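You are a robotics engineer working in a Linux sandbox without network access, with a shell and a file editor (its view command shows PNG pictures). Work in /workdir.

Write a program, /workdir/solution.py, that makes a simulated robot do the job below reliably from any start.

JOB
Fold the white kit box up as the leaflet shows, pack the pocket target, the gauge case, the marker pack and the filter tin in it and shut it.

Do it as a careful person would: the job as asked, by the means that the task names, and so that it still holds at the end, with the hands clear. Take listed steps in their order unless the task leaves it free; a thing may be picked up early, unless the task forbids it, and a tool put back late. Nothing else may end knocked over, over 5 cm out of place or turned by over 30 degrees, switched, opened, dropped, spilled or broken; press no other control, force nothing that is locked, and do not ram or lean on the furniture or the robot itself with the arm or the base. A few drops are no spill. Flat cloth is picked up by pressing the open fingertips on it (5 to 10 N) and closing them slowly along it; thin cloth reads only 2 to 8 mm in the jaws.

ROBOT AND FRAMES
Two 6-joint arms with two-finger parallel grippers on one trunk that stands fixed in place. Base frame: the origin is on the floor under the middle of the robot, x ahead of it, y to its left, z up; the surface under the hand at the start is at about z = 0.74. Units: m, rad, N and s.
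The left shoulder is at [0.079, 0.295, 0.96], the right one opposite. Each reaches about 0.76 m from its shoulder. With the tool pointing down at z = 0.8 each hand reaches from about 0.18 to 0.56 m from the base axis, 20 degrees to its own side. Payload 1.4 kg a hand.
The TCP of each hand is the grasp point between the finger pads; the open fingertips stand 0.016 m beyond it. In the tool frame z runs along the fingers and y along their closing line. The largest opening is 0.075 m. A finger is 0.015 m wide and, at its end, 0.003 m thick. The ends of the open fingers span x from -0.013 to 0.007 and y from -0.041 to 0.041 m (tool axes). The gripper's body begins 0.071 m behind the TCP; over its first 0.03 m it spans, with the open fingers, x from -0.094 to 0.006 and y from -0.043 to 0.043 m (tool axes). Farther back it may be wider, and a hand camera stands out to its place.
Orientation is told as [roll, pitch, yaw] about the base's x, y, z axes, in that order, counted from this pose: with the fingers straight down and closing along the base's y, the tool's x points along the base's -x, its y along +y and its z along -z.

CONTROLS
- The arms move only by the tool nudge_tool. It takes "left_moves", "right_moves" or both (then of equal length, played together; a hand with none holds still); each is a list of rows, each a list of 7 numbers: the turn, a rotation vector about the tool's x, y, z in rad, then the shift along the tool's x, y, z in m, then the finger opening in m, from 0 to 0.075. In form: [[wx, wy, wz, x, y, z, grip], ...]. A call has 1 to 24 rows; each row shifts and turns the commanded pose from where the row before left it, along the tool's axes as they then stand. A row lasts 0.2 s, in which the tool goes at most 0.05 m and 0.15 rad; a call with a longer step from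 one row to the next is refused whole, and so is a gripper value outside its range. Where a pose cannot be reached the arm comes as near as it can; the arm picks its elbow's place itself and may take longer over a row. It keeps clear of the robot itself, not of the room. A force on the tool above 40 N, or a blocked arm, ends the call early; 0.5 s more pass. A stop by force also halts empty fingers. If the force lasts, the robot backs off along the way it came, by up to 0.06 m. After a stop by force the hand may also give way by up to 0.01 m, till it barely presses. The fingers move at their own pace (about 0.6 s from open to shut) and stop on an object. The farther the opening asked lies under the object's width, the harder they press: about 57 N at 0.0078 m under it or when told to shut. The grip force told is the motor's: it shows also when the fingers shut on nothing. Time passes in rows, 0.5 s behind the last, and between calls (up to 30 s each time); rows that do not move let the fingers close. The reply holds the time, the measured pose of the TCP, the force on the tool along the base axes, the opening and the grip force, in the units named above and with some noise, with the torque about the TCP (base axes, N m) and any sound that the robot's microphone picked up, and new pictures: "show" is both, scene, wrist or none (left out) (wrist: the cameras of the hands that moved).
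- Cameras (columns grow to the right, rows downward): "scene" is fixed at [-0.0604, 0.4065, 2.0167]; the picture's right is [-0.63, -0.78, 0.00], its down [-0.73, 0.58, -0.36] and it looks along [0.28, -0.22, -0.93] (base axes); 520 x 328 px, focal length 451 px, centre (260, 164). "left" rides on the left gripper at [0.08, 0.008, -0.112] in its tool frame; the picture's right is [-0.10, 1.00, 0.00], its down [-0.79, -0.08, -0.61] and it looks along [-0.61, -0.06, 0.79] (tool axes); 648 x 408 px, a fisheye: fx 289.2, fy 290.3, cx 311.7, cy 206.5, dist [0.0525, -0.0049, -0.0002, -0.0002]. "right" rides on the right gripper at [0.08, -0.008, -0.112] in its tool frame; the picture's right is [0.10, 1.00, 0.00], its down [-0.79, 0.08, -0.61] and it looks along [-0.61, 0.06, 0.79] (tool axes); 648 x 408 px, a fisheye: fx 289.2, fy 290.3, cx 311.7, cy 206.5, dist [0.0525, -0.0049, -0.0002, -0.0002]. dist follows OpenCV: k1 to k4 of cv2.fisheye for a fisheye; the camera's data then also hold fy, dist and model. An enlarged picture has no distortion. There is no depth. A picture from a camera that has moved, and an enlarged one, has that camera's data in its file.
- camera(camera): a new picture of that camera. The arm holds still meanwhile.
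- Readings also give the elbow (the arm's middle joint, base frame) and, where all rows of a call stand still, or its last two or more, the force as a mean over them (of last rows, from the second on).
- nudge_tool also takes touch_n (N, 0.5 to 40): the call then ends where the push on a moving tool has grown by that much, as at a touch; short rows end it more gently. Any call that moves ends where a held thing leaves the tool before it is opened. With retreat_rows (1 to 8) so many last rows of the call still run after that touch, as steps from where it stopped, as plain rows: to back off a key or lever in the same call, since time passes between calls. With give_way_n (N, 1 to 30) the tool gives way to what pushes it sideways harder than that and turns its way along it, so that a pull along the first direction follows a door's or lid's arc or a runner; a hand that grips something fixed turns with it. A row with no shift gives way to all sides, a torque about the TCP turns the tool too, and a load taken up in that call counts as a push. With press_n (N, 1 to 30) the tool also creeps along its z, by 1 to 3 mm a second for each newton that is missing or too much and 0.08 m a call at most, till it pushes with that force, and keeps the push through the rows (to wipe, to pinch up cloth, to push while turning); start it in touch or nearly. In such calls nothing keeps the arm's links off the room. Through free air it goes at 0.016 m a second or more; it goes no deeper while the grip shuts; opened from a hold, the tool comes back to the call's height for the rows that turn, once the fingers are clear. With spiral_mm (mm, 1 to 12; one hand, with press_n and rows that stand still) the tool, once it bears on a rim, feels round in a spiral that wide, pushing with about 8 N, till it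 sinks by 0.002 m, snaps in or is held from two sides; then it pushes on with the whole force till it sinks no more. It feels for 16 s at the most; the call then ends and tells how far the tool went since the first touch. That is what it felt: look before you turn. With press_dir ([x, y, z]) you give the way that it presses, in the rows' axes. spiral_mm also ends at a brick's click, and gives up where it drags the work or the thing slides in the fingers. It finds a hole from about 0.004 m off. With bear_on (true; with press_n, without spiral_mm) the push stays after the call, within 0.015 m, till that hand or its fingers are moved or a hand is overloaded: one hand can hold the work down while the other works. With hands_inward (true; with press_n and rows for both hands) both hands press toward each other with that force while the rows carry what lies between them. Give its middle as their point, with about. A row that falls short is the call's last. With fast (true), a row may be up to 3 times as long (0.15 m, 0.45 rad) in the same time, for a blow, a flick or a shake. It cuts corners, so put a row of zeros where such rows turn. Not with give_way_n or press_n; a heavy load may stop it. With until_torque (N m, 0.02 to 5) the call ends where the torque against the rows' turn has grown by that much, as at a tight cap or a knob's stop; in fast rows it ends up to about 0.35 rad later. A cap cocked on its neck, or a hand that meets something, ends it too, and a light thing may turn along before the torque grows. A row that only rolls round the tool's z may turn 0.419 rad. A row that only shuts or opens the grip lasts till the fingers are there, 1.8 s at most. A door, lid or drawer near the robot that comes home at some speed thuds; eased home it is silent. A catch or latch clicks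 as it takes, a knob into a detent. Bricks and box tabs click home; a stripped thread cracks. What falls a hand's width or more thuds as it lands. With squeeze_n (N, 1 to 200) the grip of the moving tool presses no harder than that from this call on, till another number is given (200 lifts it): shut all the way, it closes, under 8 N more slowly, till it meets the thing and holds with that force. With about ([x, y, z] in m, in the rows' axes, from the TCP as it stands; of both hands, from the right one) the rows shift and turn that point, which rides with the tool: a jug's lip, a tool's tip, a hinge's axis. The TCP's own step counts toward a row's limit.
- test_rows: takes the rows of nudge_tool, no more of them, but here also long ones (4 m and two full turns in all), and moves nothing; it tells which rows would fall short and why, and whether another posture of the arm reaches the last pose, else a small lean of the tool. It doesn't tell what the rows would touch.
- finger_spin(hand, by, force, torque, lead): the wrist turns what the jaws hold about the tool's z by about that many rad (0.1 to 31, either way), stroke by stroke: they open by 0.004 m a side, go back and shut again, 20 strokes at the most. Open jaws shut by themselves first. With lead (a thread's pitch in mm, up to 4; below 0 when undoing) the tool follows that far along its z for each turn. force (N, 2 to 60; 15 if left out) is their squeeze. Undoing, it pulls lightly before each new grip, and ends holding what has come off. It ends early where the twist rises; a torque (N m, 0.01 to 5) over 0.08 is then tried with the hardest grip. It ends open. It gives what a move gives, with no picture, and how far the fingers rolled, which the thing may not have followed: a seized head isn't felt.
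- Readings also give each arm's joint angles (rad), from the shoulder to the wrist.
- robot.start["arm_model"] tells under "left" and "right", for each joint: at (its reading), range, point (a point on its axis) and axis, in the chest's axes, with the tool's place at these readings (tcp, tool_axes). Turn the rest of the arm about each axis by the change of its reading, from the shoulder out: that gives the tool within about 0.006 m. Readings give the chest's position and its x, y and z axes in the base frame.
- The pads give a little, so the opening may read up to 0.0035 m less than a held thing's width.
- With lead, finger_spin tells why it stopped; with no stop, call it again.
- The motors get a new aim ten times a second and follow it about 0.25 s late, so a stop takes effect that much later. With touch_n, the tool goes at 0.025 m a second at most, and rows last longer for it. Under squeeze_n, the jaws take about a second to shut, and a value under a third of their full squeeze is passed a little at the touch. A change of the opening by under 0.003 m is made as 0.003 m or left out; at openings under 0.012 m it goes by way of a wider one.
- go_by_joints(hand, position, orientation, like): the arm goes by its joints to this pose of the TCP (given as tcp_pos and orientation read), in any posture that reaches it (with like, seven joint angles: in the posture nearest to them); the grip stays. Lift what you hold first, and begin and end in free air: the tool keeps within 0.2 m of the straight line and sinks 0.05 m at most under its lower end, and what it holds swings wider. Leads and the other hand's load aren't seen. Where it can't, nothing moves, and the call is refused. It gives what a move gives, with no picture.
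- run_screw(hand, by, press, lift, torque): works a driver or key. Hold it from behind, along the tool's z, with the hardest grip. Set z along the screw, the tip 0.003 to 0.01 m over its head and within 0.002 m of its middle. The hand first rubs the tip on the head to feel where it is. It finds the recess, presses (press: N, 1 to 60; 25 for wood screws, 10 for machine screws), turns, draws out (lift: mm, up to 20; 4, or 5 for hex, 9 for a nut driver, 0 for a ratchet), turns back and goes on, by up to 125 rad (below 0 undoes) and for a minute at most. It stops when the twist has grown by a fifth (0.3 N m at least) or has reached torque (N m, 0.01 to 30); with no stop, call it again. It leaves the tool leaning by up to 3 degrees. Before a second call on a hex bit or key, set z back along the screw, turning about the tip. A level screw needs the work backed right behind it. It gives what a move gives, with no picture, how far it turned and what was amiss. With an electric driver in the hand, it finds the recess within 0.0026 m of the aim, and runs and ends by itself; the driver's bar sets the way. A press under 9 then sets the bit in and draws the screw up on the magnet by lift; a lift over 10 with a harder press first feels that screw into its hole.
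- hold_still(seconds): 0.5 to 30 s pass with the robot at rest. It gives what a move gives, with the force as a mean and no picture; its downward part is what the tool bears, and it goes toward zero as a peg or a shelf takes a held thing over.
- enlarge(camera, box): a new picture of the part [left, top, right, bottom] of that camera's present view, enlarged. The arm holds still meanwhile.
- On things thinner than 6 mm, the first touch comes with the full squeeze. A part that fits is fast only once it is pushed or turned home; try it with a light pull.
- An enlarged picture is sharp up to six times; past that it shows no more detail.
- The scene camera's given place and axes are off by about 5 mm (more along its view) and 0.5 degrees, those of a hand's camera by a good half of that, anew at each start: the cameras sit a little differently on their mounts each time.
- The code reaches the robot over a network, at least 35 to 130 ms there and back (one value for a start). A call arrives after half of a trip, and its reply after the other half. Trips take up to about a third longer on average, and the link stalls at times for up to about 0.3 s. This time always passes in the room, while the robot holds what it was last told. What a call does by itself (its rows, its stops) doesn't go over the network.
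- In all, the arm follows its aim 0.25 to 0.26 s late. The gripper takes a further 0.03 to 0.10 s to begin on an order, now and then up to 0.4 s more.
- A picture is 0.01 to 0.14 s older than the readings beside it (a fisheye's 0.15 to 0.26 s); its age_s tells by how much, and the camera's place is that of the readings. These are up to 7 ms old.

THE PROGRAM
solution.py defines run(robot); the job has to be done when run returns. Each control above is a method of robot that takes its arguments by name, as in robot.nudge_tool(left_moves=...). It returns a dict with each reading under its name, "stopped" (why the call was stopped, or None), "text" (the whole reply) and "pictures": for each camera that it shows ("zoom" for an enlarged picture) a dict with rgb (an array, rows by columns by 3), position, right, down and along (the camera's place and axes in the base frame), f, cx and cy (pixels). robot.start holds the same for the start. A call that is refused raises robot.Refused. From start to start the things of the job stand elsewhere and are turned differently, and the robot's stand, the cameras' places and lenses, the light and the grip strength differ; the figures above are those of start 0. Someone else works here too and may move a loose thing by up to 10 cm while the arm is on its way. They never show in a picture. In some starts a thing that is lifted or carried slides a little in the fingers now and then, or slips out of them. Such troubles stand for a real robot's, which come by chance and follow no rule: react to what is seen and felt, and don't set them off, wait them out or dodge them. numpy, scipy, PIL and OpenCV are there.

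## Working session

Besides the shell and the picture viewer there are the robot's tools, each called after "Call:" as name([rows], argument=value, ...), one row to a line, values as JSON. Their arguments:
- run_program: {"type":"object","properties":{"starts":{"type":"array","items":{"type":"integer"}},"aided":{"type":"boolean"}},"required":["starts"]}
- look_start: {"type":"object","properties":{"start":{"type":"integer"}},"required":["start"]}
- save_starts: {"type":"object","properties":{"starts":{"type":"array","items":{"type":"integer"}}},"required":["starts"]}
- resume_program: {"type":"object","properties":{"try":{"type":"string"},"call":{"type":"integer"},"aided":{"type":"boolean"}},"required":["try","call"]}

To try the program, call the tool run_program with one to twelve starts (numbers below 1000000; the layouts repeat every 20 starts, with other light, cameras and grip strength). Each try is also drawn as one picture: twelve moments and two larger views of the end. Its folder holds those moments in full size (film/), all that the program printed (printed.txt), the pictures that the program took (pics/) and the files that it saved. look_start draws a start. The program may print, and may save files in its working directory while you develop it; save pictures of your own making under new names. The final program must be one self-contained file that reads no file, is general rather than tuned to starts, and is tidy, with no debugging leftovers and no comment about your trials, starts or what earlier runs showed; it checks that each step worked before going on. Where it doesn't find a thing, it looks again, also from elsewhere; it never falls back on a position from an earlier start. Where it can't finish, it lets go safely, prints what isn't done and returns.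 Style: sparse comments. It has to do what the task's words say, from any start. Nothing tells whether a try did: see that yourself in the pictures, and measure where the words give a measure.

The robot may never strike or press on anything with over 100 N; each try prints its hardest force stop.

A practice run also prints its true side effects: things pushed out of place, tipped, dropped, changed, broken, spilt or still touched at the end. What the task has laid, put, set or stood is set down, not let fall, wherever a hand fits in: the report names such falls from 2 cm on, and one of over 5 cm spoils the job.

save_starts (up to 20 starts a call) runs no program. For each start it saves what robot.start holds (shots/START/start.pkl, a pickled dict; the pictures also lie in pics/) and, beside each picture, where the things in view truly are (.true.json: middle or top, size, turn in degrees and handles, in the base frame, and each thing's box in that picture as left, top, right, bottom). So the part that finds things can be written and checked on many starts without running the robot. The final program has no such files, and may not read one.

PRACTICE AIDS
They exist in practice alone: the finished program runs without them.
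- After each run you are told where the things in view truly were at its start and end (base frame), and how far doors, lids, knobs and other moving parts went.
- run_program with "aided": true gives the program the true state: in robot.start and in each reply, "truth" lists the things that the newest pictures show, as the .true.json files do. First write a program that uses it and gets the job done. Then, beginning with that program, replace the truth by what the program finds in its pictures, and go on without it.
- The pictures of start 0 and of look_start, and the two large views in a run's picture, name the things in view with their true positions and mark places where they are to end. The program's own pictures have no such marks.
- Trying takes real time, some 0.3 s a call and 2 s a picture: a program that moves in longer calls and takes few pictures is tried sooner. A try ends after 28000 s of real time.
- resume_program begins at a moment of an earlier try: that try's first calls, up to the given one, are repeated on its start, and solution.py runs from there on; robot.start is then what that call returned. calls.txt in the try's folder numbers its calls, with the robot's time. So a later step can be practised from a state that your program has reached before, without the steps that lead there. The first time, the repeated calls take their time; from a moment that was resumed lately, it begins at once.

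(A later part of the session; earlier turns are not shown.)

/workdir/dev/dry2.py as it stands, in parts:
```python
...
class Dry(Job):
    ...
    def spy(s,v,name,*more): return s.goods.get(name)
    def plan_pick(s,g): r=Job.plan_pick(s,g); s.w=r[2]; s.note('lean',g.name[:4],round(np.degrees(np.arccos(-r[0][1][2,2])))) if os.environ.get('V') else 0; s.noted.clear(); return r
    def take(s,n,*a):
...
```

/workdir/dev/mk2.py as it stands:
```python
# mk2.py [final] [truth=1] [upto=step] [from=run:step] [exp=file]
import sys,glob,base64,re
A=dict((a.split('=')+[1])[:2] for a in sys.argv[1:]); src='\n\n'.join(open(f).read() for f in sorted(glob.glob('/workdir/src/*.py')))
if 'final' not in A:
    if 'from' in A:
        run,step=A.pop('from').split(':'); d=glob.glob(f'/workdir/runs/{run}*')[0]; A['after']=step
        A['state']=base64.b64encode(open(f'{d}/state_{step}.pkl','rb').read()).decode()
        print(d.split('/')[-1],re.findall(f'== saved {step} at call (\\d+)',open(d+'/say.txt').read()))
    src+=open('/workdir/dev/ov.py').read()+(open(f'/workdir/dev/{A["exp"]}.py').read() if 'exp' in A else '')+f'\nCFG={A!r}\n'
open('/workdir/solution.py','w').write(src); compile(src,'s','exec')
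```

View /tmp/sheet.png

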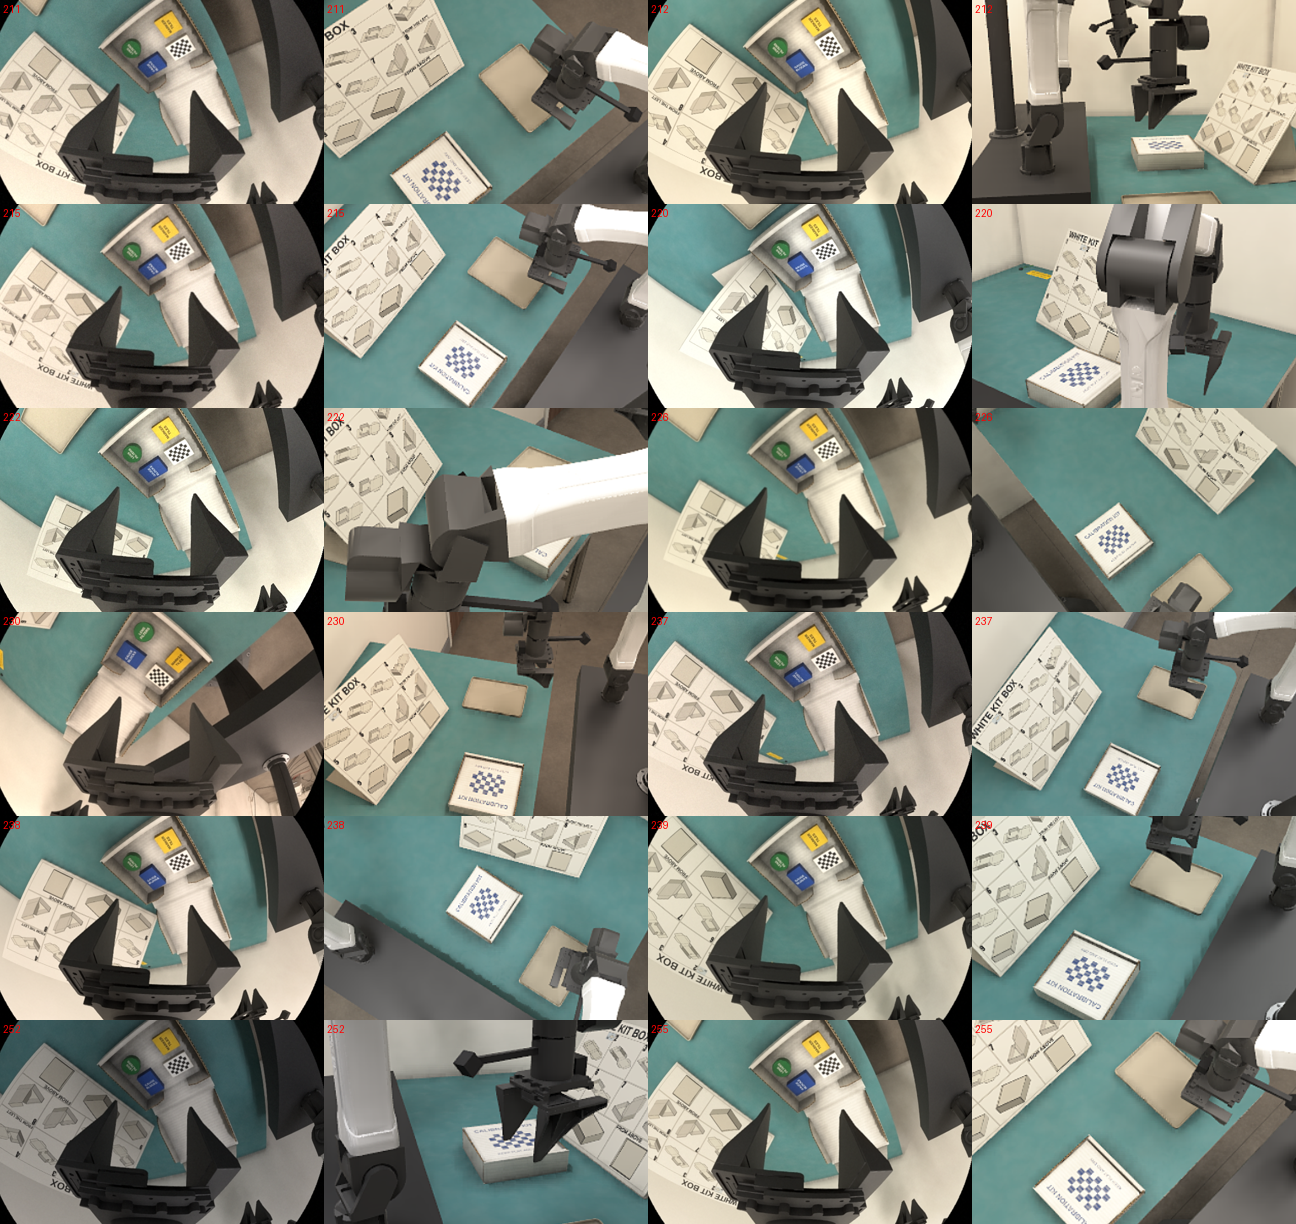

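```bash
cd /workdir/src; cat d_fold.py
```

```text
# ---------------------------------------------------------------- single folds

class Folder(Motion):
    """The left hand's ways of bending a crease. Card springs back by nearly half, so they overbend."""

    def __init__(self, robot):
        super().__init__(robot)
        self.box, self.room, self.setbacks = Box([0.4, 0.2, 180]), None, 0

    def room_at(self, points):
        """How far the mat is free round these points; below zero, how far they lie over something."""
        return map_coordinates(self.room, (points[:, :2] - GROUND[0, 0, :2]).T / CELL, order=1, mode='nearest')

    def fits(self, pose):
        """Whether the hand reaches a pose with its body and wrist motor clear of the wall and the leaning leaflet."""
        p, R = pose[:2]
        body = p + np.array(list(product((-0.094, 0.006), (-0.043, 0.043), [-0.085]))) @ R.T
        wrist = p + R @ [-0.044, 0, -0.18]
        points = np.vstack([body, wrist + tool(R[:, 2], self.left.outward(wrist))[:, 0] * 0.08])
        room = np.array([self.room_at(points - np.outer(points[:, 2] - TABLE, (0.57, slant, 0))) for slant in (0, 0.2)])
        return room[:, :4].min() > 0.01 and room[:, 4].min() > 0.055 and self.left.reaches(pose)

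    def lever_poses(self, box, name, edge, side):
        c, first = box.crease(name, edge), max(0.0, box[name])
        inset = min(0.02, 0.068 - c.width)
        pivot = c.point - c.out * inset + UP * HALF
        depth = (c.edge(first) - pivot) @ c.way(90 - np.degrees(2 * HALF / (c.width + inset)))

        def pose(deg, gap=0.0, down=0.0, inward=0.0, above=0.0):
            span = c.edge(deg) - pivot
            tilt = np.degrees(np.arctan2(span @ UP, span @ c.out) - np.arcsin(depth / norm(span)))
            width = np.sqrt(span @ span - depth ** 2)
            middle = pivot + c.way(tilt) * (width + max(0, gap)) / 2 + UP * above
            force = -UP * down - c.out * inward
            torque = (np.cross(pivot - middle, force) * min(1, 0.8 + (deg - first) / 15)
                      + c.axis * 0.3 * min(1, (deg - first) / 19))
            return middle, tool(-c.way(tilt + 90), side), np.clip(width + gap, 0, OPEN), wrench(force, torque)

        return pose, first, most(lambda deg: self.left.reaches(pose(deg + 6)), 18, 48)

    def lever(self, name, edge, side):
        """Stand one fingertip inside a crease, clamp the other on the flat panel's edge and tip the hand over."""
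        arm, (pose, first, last) = self.left, self.lever_poses(self.box, name, edge, side)
        down = max(19, np.interp(norm((pose(first)[0] - arm.base)[:2]), (0.25, 0.35), (21, 25)) - 3 * self.setbacks)
        arm.droop = 0.0
        self.swing(arm, *pose(first, above=0.07)[:2], grip=pose(first, 0.006)[2])
        self.line(arm, [pose(first, 0.006, above=0.004)], rest=1, squeeze_n=19)
        self.line(arm, [pose(first, 0.006, 2)] * 2 + [pose(first, 0.006, 12, 1), pose(first, 0.006, down, 6)], rest=1)
        arm.droop = np.clip(arm.tip()[0][2] - TABLE - 0.0015, 0, 0.005)  # the table was met sooner than expected
        for deg in range(6):  # the outer finger is eased up where it catches on the table's edge
            p, R, width, push = pose(first + deg, 0, down, 6)
            self.line(arm, [(p, R, 0, push)], grip=0, rest=3 if deg else 4, loose=deg > 0)
            if arm.opening < width + 0.0025:
                break
        self.line(arm, [pose(deg, -1, down, 6) for deg in np.linspace(first, last, 7)[1:]], turn=0.14, loose=True)
        (p, R), grip = arm.tip(), arm.opening + 0.01
        self.line(arm, [(p, R, arm.grip, arm.push * 0.55)], loose=True)
        p = p + R[:, 1] * np.sign(R[2, 1]) * 0.005
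        self.line(arm, [(p, R, grip, -UP * 8), (p, R, grip, -UP * 2)], grip=grip, squeeze_n=200, loose=True)
        self.line(arm, [(p - R[:, 2] * 0.02 + UP * 0.01, R), (p + UP * 0.07, tool(-UP, side))], step=0.03)

    def take(self, name, edge, side, depth=0.014):
        """Close the fingers over a half-raised panel, rising with it; gives the pinch's distance from the crease."""
        arm, c, first = self.left, self.box.crease(name, edge), min(80, self.box[name])

        def pose(deg, hand, gap, down=3.0, out=0.0, above=0.0):
            start = min(depth, ((c.edge(first) - c.point) @ UP - 0.0035 * cos(hand)) / sin(hand))
            bite = start + (depth - start) * min(1, (deg - first) / 30)
            width = (bite * sin(hand - deg) + 0.003) / cos(hand - deg)
            grip = np.clip(width + gap, 0.012, OPEN) * (width + gap > 0.007)  # narrow openings are not kept to
            p = (c.edge(deg) - c.way(hand) * (bite - above) + c.out * out
                 - c.way(hand - 90) * min(OPEN, width + max(0, gap)) / 2)
            torque = c.axis * 0.3 * min(1, (deg - first) / max(20, first))
            return p, tool(-c.way(hand), side), grip, wrench(-UP * down, torque)

        def can_lean(deg):
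            return all(self.fits(pose(first, 88 - deg, 0.02, 5, 0.008, above)) for above in (0, 0.05))

        held = 90 - most(can_lean, 0, np.clip(55 - first, 0, 25))
        p, R, grip, _ = pose(first, held, 0.02, 0, 0.008, 0.05)
        self.swing(arm, p, R, grip=grip)
        self.line(arm, [pose(first, held, 0.02, 0, 0.008, 0.002)], rest=1, squeeze_n=200)
        self.line(arm, [pose(first, held, 0.01, 2, 0.003), pose(first, held, 0.004), pose(first, held, 0),
                        pose(first, held, -0.003), pose(first + 3, held, -0.006)], rest=2, loose=True)
        self.line(arm, [pose(deg, held, -0.007) for deg in np.linspace(first + 3, held, 9)[1:]]
                  + [pose(deg, deg, -0.004) for deg in np.linspace(held, 90, 4)[1:]], rest=2, loose=True)
        if arm.squeeze < 35:
            self.set_grip(arm, 0, rest=3, loose=True)
        if not 0.001 < arm.opening < 0.005:
            self.let_go(arm)
            return None
        off = arm.tip()[0] - c.point
        self.box = self.box.moved(self.box.pose + c.out * (off @ c.out))
        return max(off @ UP, c.width - 0.017)

    def let_go(self, arm, grip=0.05):
        p, R = arm.aim()
        self.line(arm, [(p, R, grip)], grip=grip, rest=1, loose=True)
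        self.line(arm, [(p + UP * 0.05, R)])

    def carry(self, path, torque=np.zeros(3)):
        """Take the pinched card through poses (x, y, yaw, lift)."""
        arm, box = self.left, self.box
        p, R = arm.aim()
        p, R, torque = (p - box.at(0, 0)) @ box.R, box.R.T @ R, torque @ box.R
        a, waypoints = np.r_[box.pose, 0.0], []
        for b in np.array(path):
            b[2] = a[2] + wrap(b[2] - a[2])
            for f in np.linspace(0, 1, int(abs(b[2] - a[2]) / 4) + 2)[1:]:
                x, y, yaw, lift = a + f * (b - a)
                Q = about(UP, yaw)
                waypoints.append((np.r_[x, y, TABLE + lift] + Q @ p, Q @ R, 0, wrench(UP * 0, Q @ torque)))
            a = b
        self.line(arm, waypoints, turn=0.11, rest=2)
        p, *more = waypoints[-1]
        self.line(arm, [(p + (p - arm.tip()[0]) * [1, 1, 0], *more)], rest=1)
        self.line(arm, [(arm.tip()[0] * [1, 1, 0] + p * UP, *more)])
        self.box = box.moved(a[:3])

    def overfold(self, name, edge, side, r, last):
        """Turn the pinched panel over by the wrist."""
        arm, c = self.left, self.box.crease(name, edge)

        def pose(deg, torque=0.3):
            return c.point + c.way(deg) * r, tool(-c.way(deg), side), 0, wrench(-UP * 3, c.axis * torque)

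        last = most(lambda deg: arm.reaches(pose(deg + 6)), 90, last)
        self.line(arm, [pose(deg) for deg in np.linspace(90, last, 7)[1:]], step=0.006, rest=3)
        self.line(arm, [pose(deg, 0.3 * (deg - 80) / (last - 80)) for deg in np.linspace(last, 90, 5)[1:]], turn=0.13)
        self.let_go(arm)

    def flatten(self, name, edge, side, r, weight, seconds=0, last=152):
        """Turn the pinched panel over, then roll onto the outer fingertip and press it down."""
        arm, c = self.left, self.box.crease(name, edge)

        def pose(deg, hand, newtons=0.0, torque=0.0, gap=-0.01):
            width = (c.width - r) * sin(deg - hand) + 0.003 * cos(deg - hand)
            finger = -c.way(hand + 90) * width / 2
            force = newtons * (c.way(deg + 90) - c.way(deg) * np.interp(deg, (115, 135, 150), (0.75, 0.6, 0.4)))
            return (c.point + r * c.way(deg) - HALF * c.way(deg + 90) - finger, tool(-c.way(hand), side),
                    max(0, width + gap), wrench(force, c.axis * torque + np.cross(finger, force)))

        turn = most(lambda deg: arm.reaches(pose(deg + 5, deg + 5)), 100, 138)
        self.line(arm, [pose(90 + f * (turn - 90), 90 + f * (turn - 90), 8 * f, 0.3 * (1 - f))
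                        for f in np.linspace(0, 1, 7)[1:]], step=0.007, turn=0.14, rest=1)
        for part in np.split(np.linspace(0, 1, 9)[1:], 2):
            self.line(arm, [pose(turn + (last - turn) * min(1, f * 1.4), turn + (100 - turn) * f ** 1.5,
                                 9 + (weight - 9) * f * f, 0, -0.003 + 0.012 * f) for f in part],
                      step=0.005, rest=2, loose=True)
        if seconds:
            self.wait(seconds)
        self.line(arm, [pose(last - 10, 95, 8, 0, 0.01), pose(120, 95, 3, 0, 0.02), pose(95, 95, 0, 0, 0.03)],
                  step=0.008, loose=True)
        p, R = arm.aim()
        self.line(arm, [(p + UP * 0.04, R)])

    def crush(self, name, edge, side, last):
        """Set the shut fingertips on a standing panel's edge, draw it over and press it down."""
        arm, c, first, R = self.left, self.box.crease(name, edge), self.box[name], tool(-UP, side)

        def pose(deg, down, above=0.0, share=1.0):
            p = (c.point + c.width * c.way(deg) + UP * (HALF * abs(cos(deg)) + above)
                 + c.out * MM * np.clip((deg - 90) / 60, 0, 1))
            torque = min(0.3, 0.005 * (deg - first)) * share
            inward = np.clip((torque + down * c.width * cos(deg)) / (c.width * sin(deg)), 0, 0.6 * down)
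            return p, R, 0, -UP * down - c.out * inward

        self.swing(arm, *pose(first, 0, 0.04)[:2], grip=0)
        self.line(arm, [pose(first, 0, 0.004)], rest=1)
        self.line(arm, [pose(first, 2), pose(first + 3, 5)], rest=1)
        self.line(arm, [pose(deg, np.interp(deg, (90, 120, 140), (6, 8, 12)))
                        for deg in np.linspace(first + 3, 140, 9)[1:]], step=0.005, rest=2)
        for down in (20, 26, 30, 30, 30):
            deg = 180 - np.degrees(np.arcsin(np.clip(((arm.tip()[0] - c.point) @ UP - 0.0013) / c.width, 0, 1)))
            if deg > last:
                break
            self.line(arm, [pose(deg + 1, down)], step=0.005, rest=10)
        self.line(arm, [pose(deg, 12), pose(140, 7, 0, 0.7), pose(120, 5, 0, 0.4), pose(100, 3, 0, 0.1),
                        pose(92, 0, 0, 0)], step=0.006)
        self.line(arm, [(arm.aim()[0] + UP * 0.04, R)])

    def swing_ear(self, name, last, seconds, depth=0.014):
        """Take an ear by its faces and swing it about its upright crease."""
        arm, box = self.left, self.box
        side, end = 1 if name[-1] == 'R' else -1, -1 if name[0] == 'f' else 1
        corner, first, wall = box.at(side * 91.5, end * 83.2, 1.5), box[name], box['side' + name[-1]]

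        def turned(leaning, deg):
            return about(box.way(0, -side), leaning - 90) @ about(UP, side * end * deg)

        def pose(deg, leaning, grip=0.0, torque=0.0, above=0.001):
            Q, R = turned(leaning, deg), turned(stand, max(deg, least)) @ tool(-UP, box.way(0, -side * end))
            top = corner + Q @ (box.way(0, end) * 0.039 + UP * 0.0456)
            p = top + (R[:, 2] - Q @ UP / cos(leaning - stand)) * depth / 2 - R[:, 2] * above
            return p, R, grip, wrench(UP * 0, UP * side * end * torque)

        for least, stand in [(a, b) for a in (-90, -15, 0, 15, 30) for b in np.linspace(min(wall, 90), 90, 4)]:
            if arm.reaches(pose(first, wall, above=0.06)) and arm.reaches(pose(first, wall)):
                break
        grip = 0.045 if first < 60 else 0.025
        self.swing(arm, *pose(first, wall, above=0.06)[:2], grip=grip)
        self.line(arm, [pose(first, wall, grip, above=0)], rest=1)
        held = max(first, least) + 5
        self.line(arm, [pose(first, wall, 0.025, above=0), pose(held + 10, wall, 0.02, above=0),
                        pose(held + 3, (wall + stand) / 2, 0.008, above=0), pose(held, stand)],
                  step=0.008, rest=2, loose=True)
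        self.line(arm, [pose(deg, stand, 0, 0.08 * np.sign(last - held)) for deg in np.linspace(held, last, 16)[1:]],
                  turn=0.14, rest=3)
        self.wait(seconds)
        self.line(arm, [pose(deg, stand) for deg in np.linspace(last, 88, 6)[1:]], turn=0.14)
        self.let_go(arm, 0.03)

    def raise_front(self, X, r):
        """Pull the front wall up by the pinched inner wall."""
        box = self.box

        def pose(front, total, inward, down, torque):
            half = (total - front) / 2
            p, R = box.bent(front=front, top=half, inner=half).on('inner', X, -139 - r / MM)
            return p, tool(R[:, 1], box.way(1, 0)), 0, wrench(box.way(0, inward, -down), box.way(-torque, 0))

        for stage in ((0, 100, 5, 2, 0.35), (15, 115, 7, 2, 0.35), (35, 132, 7, 2, 0.3), (60, 145, 6, 2, 0.1)):
            self.line(self.left, [pose(*stage)], step=0.006)
        self.line(self.left, [pose(88, 146, 6, 2, 0)], step=0.006, rest=8)
        self.line(self.left, [pose(70, 125, 3, 1, 0), pose(50, 95, 0, 0, 0)], step=0.008)
        self.let_go(self.left)

    def roll_in(self, X=55):
        """Push the inner wall over and down with one fingertip, then clamp the double wall."""
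        arm, box = self.left, self.box
        front, roll = box['front'], box['roll']

        def pose(front, total, tilt, grip, inward, down, gap=0.0):
            top = np.interp(total, (50, 130, 180), (0, 15, 90))
            p, _ = box.bent(front=front, top=top, inner=total - top).on('inner', X, -179.5, -3.5 - gap)
            finger, force = box.way(0, cos(tilt), sin(tilt)) * grip / 2, box.way(0, inward, -down)
            return (p - finger, tool(box.way(0, sin(tilt), -cos(tilt)), box.way(1, 0)), grip,
                    wrench(force, np.cross(finger, force)))

        def behind(front, tilt, grip, inward):
            p, _ = box.bent(front=front).on('front', X, -124, -2.5)
            R = tool(box.way(0, sin(tilt), -cos(tilt)), box.way(1, 0))
            return p + box.way(0, cos(tilt), sin(tilt)) * grip / 2, R, grip, box.way(0, inward)

        if front > 70:
            self.swing(arm, box.at(X, -83.2, 100), tool(-UP, box.way(1, 0)), grip=0.05)
        elif roll > 85:  # the inner wall would come down on the ears, so the other finger raises the front wall first
            p, R, grip, _ = behind(front - 15, 30, 0.064, 0)
            self.swing(arm, p - R[:, 2] * 0.06, R, grip=grip)
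            self.line(arm, [(p, R), behind(70, 25, grip, 3), behind(90, 22, grip, 6), behind(90, 22, 0.044, 6)],
                      step=0.008, rest=2, loose=True)
            front, roll = 90, min(roll, 115)
        else:
            p, R, grip, _ = pose(front, roll, 20, 0.05, 0, 0, 10)
            self.swing(arm, p + UP * 0.04, R, grip=grip)
            self.line(arm, [(p, R)], rest=1)
        stages = ((front + 8, roll + 8, 20, 0.05, 2, 1), (70, roll + 12, 20, 0.05, 3, 3),
                  (86, roll + 22, 20, 0.05, 3, 6), (88, 90, 15, 0.048, 2, 9), (88, 110, 10, 0.046, 0, 11),
                  (88, 130, 5, 0.045, -3, 11), (88, 145, 0, 0.04, -5, 9))
        for f, total, *rest in stages[7 if box['front'] > 70 else 4 if roll > 85 else 0:]:
            front, roll = max(front, f), max(roll, total)
            self.line(arm, [pose(front, min(roll, 145), *rest)], step=0.006, rest=1, loose=True)
            if box.local(arm.tip()[0])[1] < box.local(arm.aim()[0])[1] - 20:
                raise Fault('the finger has slipped off the inner wall')
        for grip, Z, down in ((0.03, 26, 8), (0.022, 25, 6), (0.014, 24, 6), (0, 23, 6)):
            self.line(arm, [(box.at(X, -83.2, Z), tool(-UP, box.way(1, 0)), grip, -UP * down)],
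                      step=0.003, rest=3, loose=True)

    def seat_tabs(self, X=58):
        """With the fingers round the double wall, lean the hand on its top till the tabs click."""
        arm, box = self.left, self.box

        def pose(lean, down, grip, Z=17):
            return (box.at(X, -83.2, Z), tool(box.way(sin(lean), 0, -cos(lean)), box.way(1, 0)), grip,
                    wrench(-UP * down, np.cross(box.way(-0.13, 0), -UP * down)))

        self.line(arm, [pose(0, 0, 0.01), pose(21, 0, 0.01)], step=0.004, grip=0.01, rest=2, loose=True)
        again = ((8, 0.006), (8, 0.0095), (27, 0.0095), (32, 0.0095), (32, 0.013))
        for down, grip in ((15, 0.01), (25, 0.01), (30, 0.01), (30, 0.0135)) + again * 3:
            self.line(arm, [pose(22, down, grip)], step=0.004, grip=grip, rest=2, loose=True)
            if self.heard.count('click') > 1:
                break
        self.line(arm, [pose(22, 30, 0.014)] * 3 + [pose(22, 0, 0.014), pose(10, 0, 0.03), pose(0, 0, 0.04),
                                                    pose(0, 0, 0.04, 80)], grip=0.014, loose=True)

    def lift_lid(self, last=96):
        """Pinch the lid's flap and swing lid and back wall up about the back crease."""
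        arm, box = self.left, self.box

        def pose(back, flap, grip=0.0, torque=0.0, pull=0.0, above=0.0):
            p, R = box.bent(back=back, lid=0, flap=flap).on('flap', 0, 321.7 + above)
            force = box.way(0, -sin(back), cos(back)) * torque / 0.21 + box.way(0, cos(back), sin(back)) * pull
            return p, about(R[:, 2], 32) @ tool(-R[:, 1], box.way(-1, 0)), grip, force

        first, flap = box['back'], np.clip(box['flap'], 45, 80)
        self.swing(arm, *pose(first, flap, above=55)[:2], grip=0.035)
        self.line(arm, [pose(first, flap, 0.035), pose(first, flap + 5, 0.012)], rest=1)
        self.line(arm, [pose(first, flap + 5)], grip=0, rest=3)
        self.line(arm, [pose(deg, 80 - 55 * deg / last, 0, 0.2, 4) for deg in np.linspace(first, last, 13)], rest=1)
        self.wait(8)
        self.line(arm, [pose(deg, 80 - 55 * deg / last) for deg in np.linspace(last, last * 0.55, 4)[1:]], rest=1)
        p, R = arm.aim()
        self.line(arm, [(p, R, 0.05)], grip=0.05, rest=1)
        self.line(arm, [(p - R[:, 2] * 0.04, R)])
        self.box = box.bent(back=45, flap=50)
```

```bash
cd /workdir/runs; show(){ awk -v a=$2 -v b=$3 '{n=($1=="FAULT"||$1=="look")?$2:$1} n+0>=a && n+0<=b' $1/say.txt | grep -v "view.swing" | cut -c1-170; echo ----; }; show 128_start215 27 46; show 128_start215 303 311; show 128_start220 30 51; show 128_start211 119 125
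```

```text
look 27 sides.bring_near [451 162 169]  1.2s ERR [0 -1 -0] 
  28 lever.swing   
  29 lever.swing L[104 -12 72] e[-1 -2 1] F[0 0 1] w[-0 0 0] o74.5/0   
  30 pinch.lever L[107 -12 6] e[-1 -2 0] F[0 0 1] w[-0 0 0] o74.5/0   
  31 pinch.lever L[109 -10 3] e[0 -0 2] F[-4 -0 -25] w[0 -0 0] o74.5/0   
  32 pinch.lever L[111 -15 4] e[-0 -0 0] F[0 0 0] w[0 0 0] o65.5/0   !! stopped in row 4 (left hand): the force on the tool passed its limit at 40 N (the readings are fro
FAULT 32 sides stopped in row 4 (left hand): the force on the tool passed its limit at 40 N (the readings are from after the stop); the commanded pose is now the measured
  33 release.set_grip L[108 -14 3] e[-3 1 -1] F[0 -0 1] w[0 1 0] o74.9/0   
  34 release.rise L[107 -12 119] e[-3 -1 -3] F[1 1 4] w[1 1 -0] o74.9/0   
look 38 sides.side [450 163 169]  4.2s ERR [-1 -2 0] 
  39 lever.swing   
  40 lever.swing L[102 -11 70] e[-4 -1 -1] F[0 0 0] w[-0 0 -0] o74.9/0   
  41 pinch.lever L[108 -11 5] e[-1 -1 -1] F[0 0 1] w[-0 0 0] o74.9/0   
  42 pinch.lever L[108 -10 3] e[0 0 2] F[-4 -0 -22] w[0 -0 0] o74.9/0   
  43 pinch.lever L[113 -14 3] e[-0 -0 0] F[0 0 0] w[0 0 0] o70.7/0   !! stopped in row 2 (left hand): the force on the tool passed its limit at 40 N (the readings are fro
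FAULT 43 sides stopped in row 2 (left hand): the force on the tool passed its limit at 40 N (the readings are from after the stop); the commanded pose is now the measured
  44 release.set_grip L[108 -12 3] e[-5 1 -0] F[1 -0 2] w[0 1 0] o74.5/0   
  45 release.rise L[108 -11 120] e[-2 -1 -2] F[1 1 4] w[0 1 -0] o74.5/0   
----
look 303 lid_creases.tuck [388 71 1] wingR=99 2.0s ERR [1 -0 -1] inner+3
  304 lever.swing   
  305 lever.swing L[-94 230 72] e[3 0 1] F[-0 0 -0] w[-0 -0 0] o65.1/0   
  306 pinch.lever L[-99 230 5] e[0 0 -0] F[-0 0 0] w[-0 -0 0] o65.1/0   
  307 pinch.lever L[-98 229 3] e[1 -1 2] F[4 0 -24] w[0 -0 0] o64.4/0   
  308 pinch.lever L[-95 229 2] e[2 -1 1] F[4 0 -22] w[-0 -0 0] o57.7/17   
  309 pinch.lever L[-87 229 15] e[3 -1 -1] F[3 0 -21] w[0 -1 -0] o51.1/9 wingL=46  
  310 pinch.lever L[-102 232 23] e[-0 -1 0] F[0 0 0] w[0 -0 -0] o44.8/0 wingL=19  !! stopped in row 2 (left hand): the force on the tool passed its limit at 40 N (the rea
FAULT 310 lid_creases stopped in row 2 (left hand): the force on the tool passed its limit at 40 N (the readings are from after the stop); the commanded pose is now the m
  311 release.set_grip L[-99 230 22] e[2 -2 -1] F[-1 0 -0] w[-1 -0 -0] o64.4/0   
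----
  30 pinch.lever L[-108 -9 5] e[1 1 -1] F[-0 -0 -1] w[0 -0 -0] o74.5/0   
  31 pinch.lever L[-100 -8 -4] e[8 2 -5] F[3 0 -23] w[0 -1 0] o74.2/0   
  32 pinch.lever L[-99 -7 -2] e[6 3 -3] F[4 -0 -23] w[1 -1 0] o67.3/15   
  33 pinch.lever L[-89 -8 14] e[9 2 -6] F[-0 -1 -15] w[1 -2 0] o51.0/0 sideL=14  
  34 pinch.lever L[-80 -9 6] e[0 -0 0] F[0 0 0] w[0 0 0] o0.0/0   !! stopped in row 3 (left hand): the force on the tool passed its limit at 40 N (the readings are from a
FAULT 34 sides stopped in row 3 (left hand): the force on the tool passed its limit at 40 N (the readings are from after the stop); the commanded pose is now the measured
  35 release.set_grip L[-82 -9 9] e[-2 0 3] F[-0 -0 -0] w[0 1 -0] o20.0/0   
  36 release.rise L[-22 -10 119] e[5 -1 -3] F[-1 0 1] w[0 -2 0] o20.0/0   
look 40 sides.side [349 301 175] sideL=14 2.3s ERR [1 1 0] 
  41 take.swing   
  42 take.swing L[-122 -10 52] e[2 -0 -3] F[-0 1 2] w[0 -0 0] o53.9/0   
  43 pinch.take L[-115 -10 6] e[3 -0 -1] F[-0 0 1] w[0 -1 -0] o53.9/0   
  44 pinch.take L[-120 -8 7] e[2 2 1] F[-0 -0 -4] w[0 -0 -0] o25.8/8 BOX[341 300 175] sideL=20  
  45 pinch.take L[-89 -9 38] e[2 1 3] F[-2 -1 -5] w[0 -0 0] o2.0/57 sideL=88  
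  46 side.carry L[-117 -108 38] e[0 2 3] F[-1 -1 -3] w[0 -0 1] o2.0/57 BOX[376 386 -179]  
  47 side.carry L[-117 -109 38] e[0 3 3] F[-1 -1 -3] w[0 -0 0] o2.0/57   
  48 side.carry L[-118 -107 38] e[-1 2 3] F[-1 -1 -2] w[0 0 0] o2.0/57   
  49 side.flatten L[-60 -7 24] e[5 3 -2] F[-2 -1 -12] w[0 -1 0] o2.0/56 BOX[375 388 -180] sideL=138 fearL=-3 bearL=-3  
  50 side.flatten L[-76 -10 32] e[0 -0 -0] F[0 0 0] w[0 0 0] o10.1/1 BOX[371 388 -179] sideL=111 fearL=-0 bearL=-0  !! stopped in row 6 (left hand): the arm was blocked (
FAULT 50 sides stopped in row 6 (left hand): the arm was blocked (hand on something outside); the commanded pose is now the measured one ['side', 'flatten', 'line', 'line
  51 release.set_grip L[-72 -9 29] e[4 0 -3] F[-1 -0 -0] w[0 -1 0] o30.2/0 BOX[369 388 -179] sideL=101  
----
  119 pinch.take L[-116 -9 7] e[2 1 -2] F[-0 -0 -0] w[-0 -0 -0] o50.7/0   
  121 pinch.take L[-121 -8 11] e[-1 2 4] F[-0 -0 -4] w[0 0 -0] o22.2/3   
  122 pinch.take L[-90 -8 38] e[1 2 3] F[-1 -1 -5] w[0 -0 -0] o2.1/50 sideL=89  
  123 side.flatten L[-61 -10 25] e[4 -0 -0] F[-3 -1 -14] w[-0 -0 0] o2.0/50 sideL=138 fearL=-3 bearL=-3  
  124 side.flatten L[-78 -9 30] e[-0 0 0] F[0 0 0] w[-0 0 -0] o10.7/1 BOX[359 314 -178] sideL=110 fearL=-0 bearL=-0  !! stopped in row 6 (left hand): the arm was blocked 
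FAULT 124 sides stopped in row 6 (left hand): the arm was blocked (hand on something outside); the commanded pose is now the measured one ['side', 'flatten', 'line', 'lin
  125 release.set_grip L[-75 -9 28] e[3 1 -2] F[0 0 1] w[0 -1 -0] o30.9/0 BOX[357 314 -178] sideL=100  
----
```

```bash
cd /workdir/dev; sed -i 's/def plan_pick(s,g): r=Job.plan_pick(s,g)/def plan_pick(s,g,*a): r=Job.plan_pick(s,g,*a)/' dry2.py; python3 mk2.py final; cp ../solution.py final_v2.py; cd ..; python3 -m pyflakes solution.py 2>&1 | head; awk 'length>120' solution.py; grep -n "open(\|pickle\|truth\|print(" solution.py; head -40 solution.py; grep -n "#" solution.py | cut -c1-170
```

```text
python3.13: No module named pyflakes
1806:        print('Not done:', trouble)
"""Fold the white kit box, pack the four goods in it and shut it.

The hand cameras fit a hinged model of the card to its edges. Every step looks
first, acts on what it saw, and is done again until a new look shows it done.
Box coordinates are in mm from the middle of the base: X to its right side,
Y to the lid, Z up from the table. Angles are in degrees unless they are joints.
"""
import re
from contextlib import suppress
from copy import copy
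from itertools import product

import cv2
import numpy as np
from scipy.ndimage import distance_transform_edt, map_coordinates
from scipy.optimize import least_squares
from scipy.spatial.transform import Rotation

MM = 0.001
TABLE = 0.74
HALF = 1.5 * MM  # half the card's thickness
UP = np.array([0.0, 0.0, 1.0])
DOWN = np.diag([-1.0, 1.0, -1.0])  # the tool's axes at orientation zero


class Fault(Exception):
    """A move was refused, stopped or fell short."""


class Unfinished(Exception):
    """A step cannot be completed."""


# ---------------------------------------------------------------- geometry

def sin(deg):
    return np.sin(np.radians(deg))


def cos(deg):
21:HALF = 1.5 * MM  # half the card's thickness
23:DOWN = np.diag([-1.0, 1.0, -1.0])  # the tool's axes at orientation zero
34:# ---------------------------------------------------------------- geometry
92:# ---------------------------------------------------------------- the card
250:# ---------------------------------------------------------------- seeing
254:WOBBLE = (0.001, 0.003)  # how far a calibrated hand camera may be off, in m and rad
289:        # Colours count from the mat's, which takes the camera's cast out.
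341:        # A raised edge shows by its brown cut face, any other only where there is no more card behind it.
441:    possible = (box for box in boxes if box['front'] < 70 or box['roll'] > 150)  # only its tabs hold the front wall up
465:# name: (length, width and height, its place in the box); a lane stays free for a finger to hold the base down
537:    weight = white * np.where(np.abs(box.local(grid)).max(-1) < 70, 4.5, 2)  # on card it stands out less
552:# ---------------------------------------------------------------- the arms
562:# Spread of an arm's errors: joint zeros, sag, backlash, camera shift and turn, stand tilt and shift.
805:                if arm not in orders and arm.adrift and arm.push.any():  # a stop drops the other hand's push
869:# ---------------------------------------------------------------- single folds
917:        arm.droop = np.clip(arm.tip()[0][2] - TABLE - 0.0015, 0, 0.005)  # the table was met sooner than expected
918:        for deg in range(6):  # the outer finger is eased up where it catches on the table's edge
938:            grip = np.clip(width + gap, 0.012, OPEN) * (width + gap > 0.007)  # narrow openings are not kept to
1115:        elif roll > 85:  # the inner wall would come down on the ears, so the other finger raises the front wall first
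1176:# ---------------------------------------------------------------- the job
1198:            if k % 9 == 0:  # no headway here, so work elsewhere
1255:    # -- looking
1378:    # -- sides and ears
1489:    # -- the front wall
1512:    # -- the lid
1567:    # -- packing
1617:        # The fingers are thin at their ends, but thick at the height of the walls.
1690:        if self.packed(good) and (self.set_down == name or self.setbacks > 4):  # what fell in is set down anew
1699:        if arm.opening > width + 0.001:  # the tray's rim is pinched with it, so take it above the rim
1721:    # -- shutting
```

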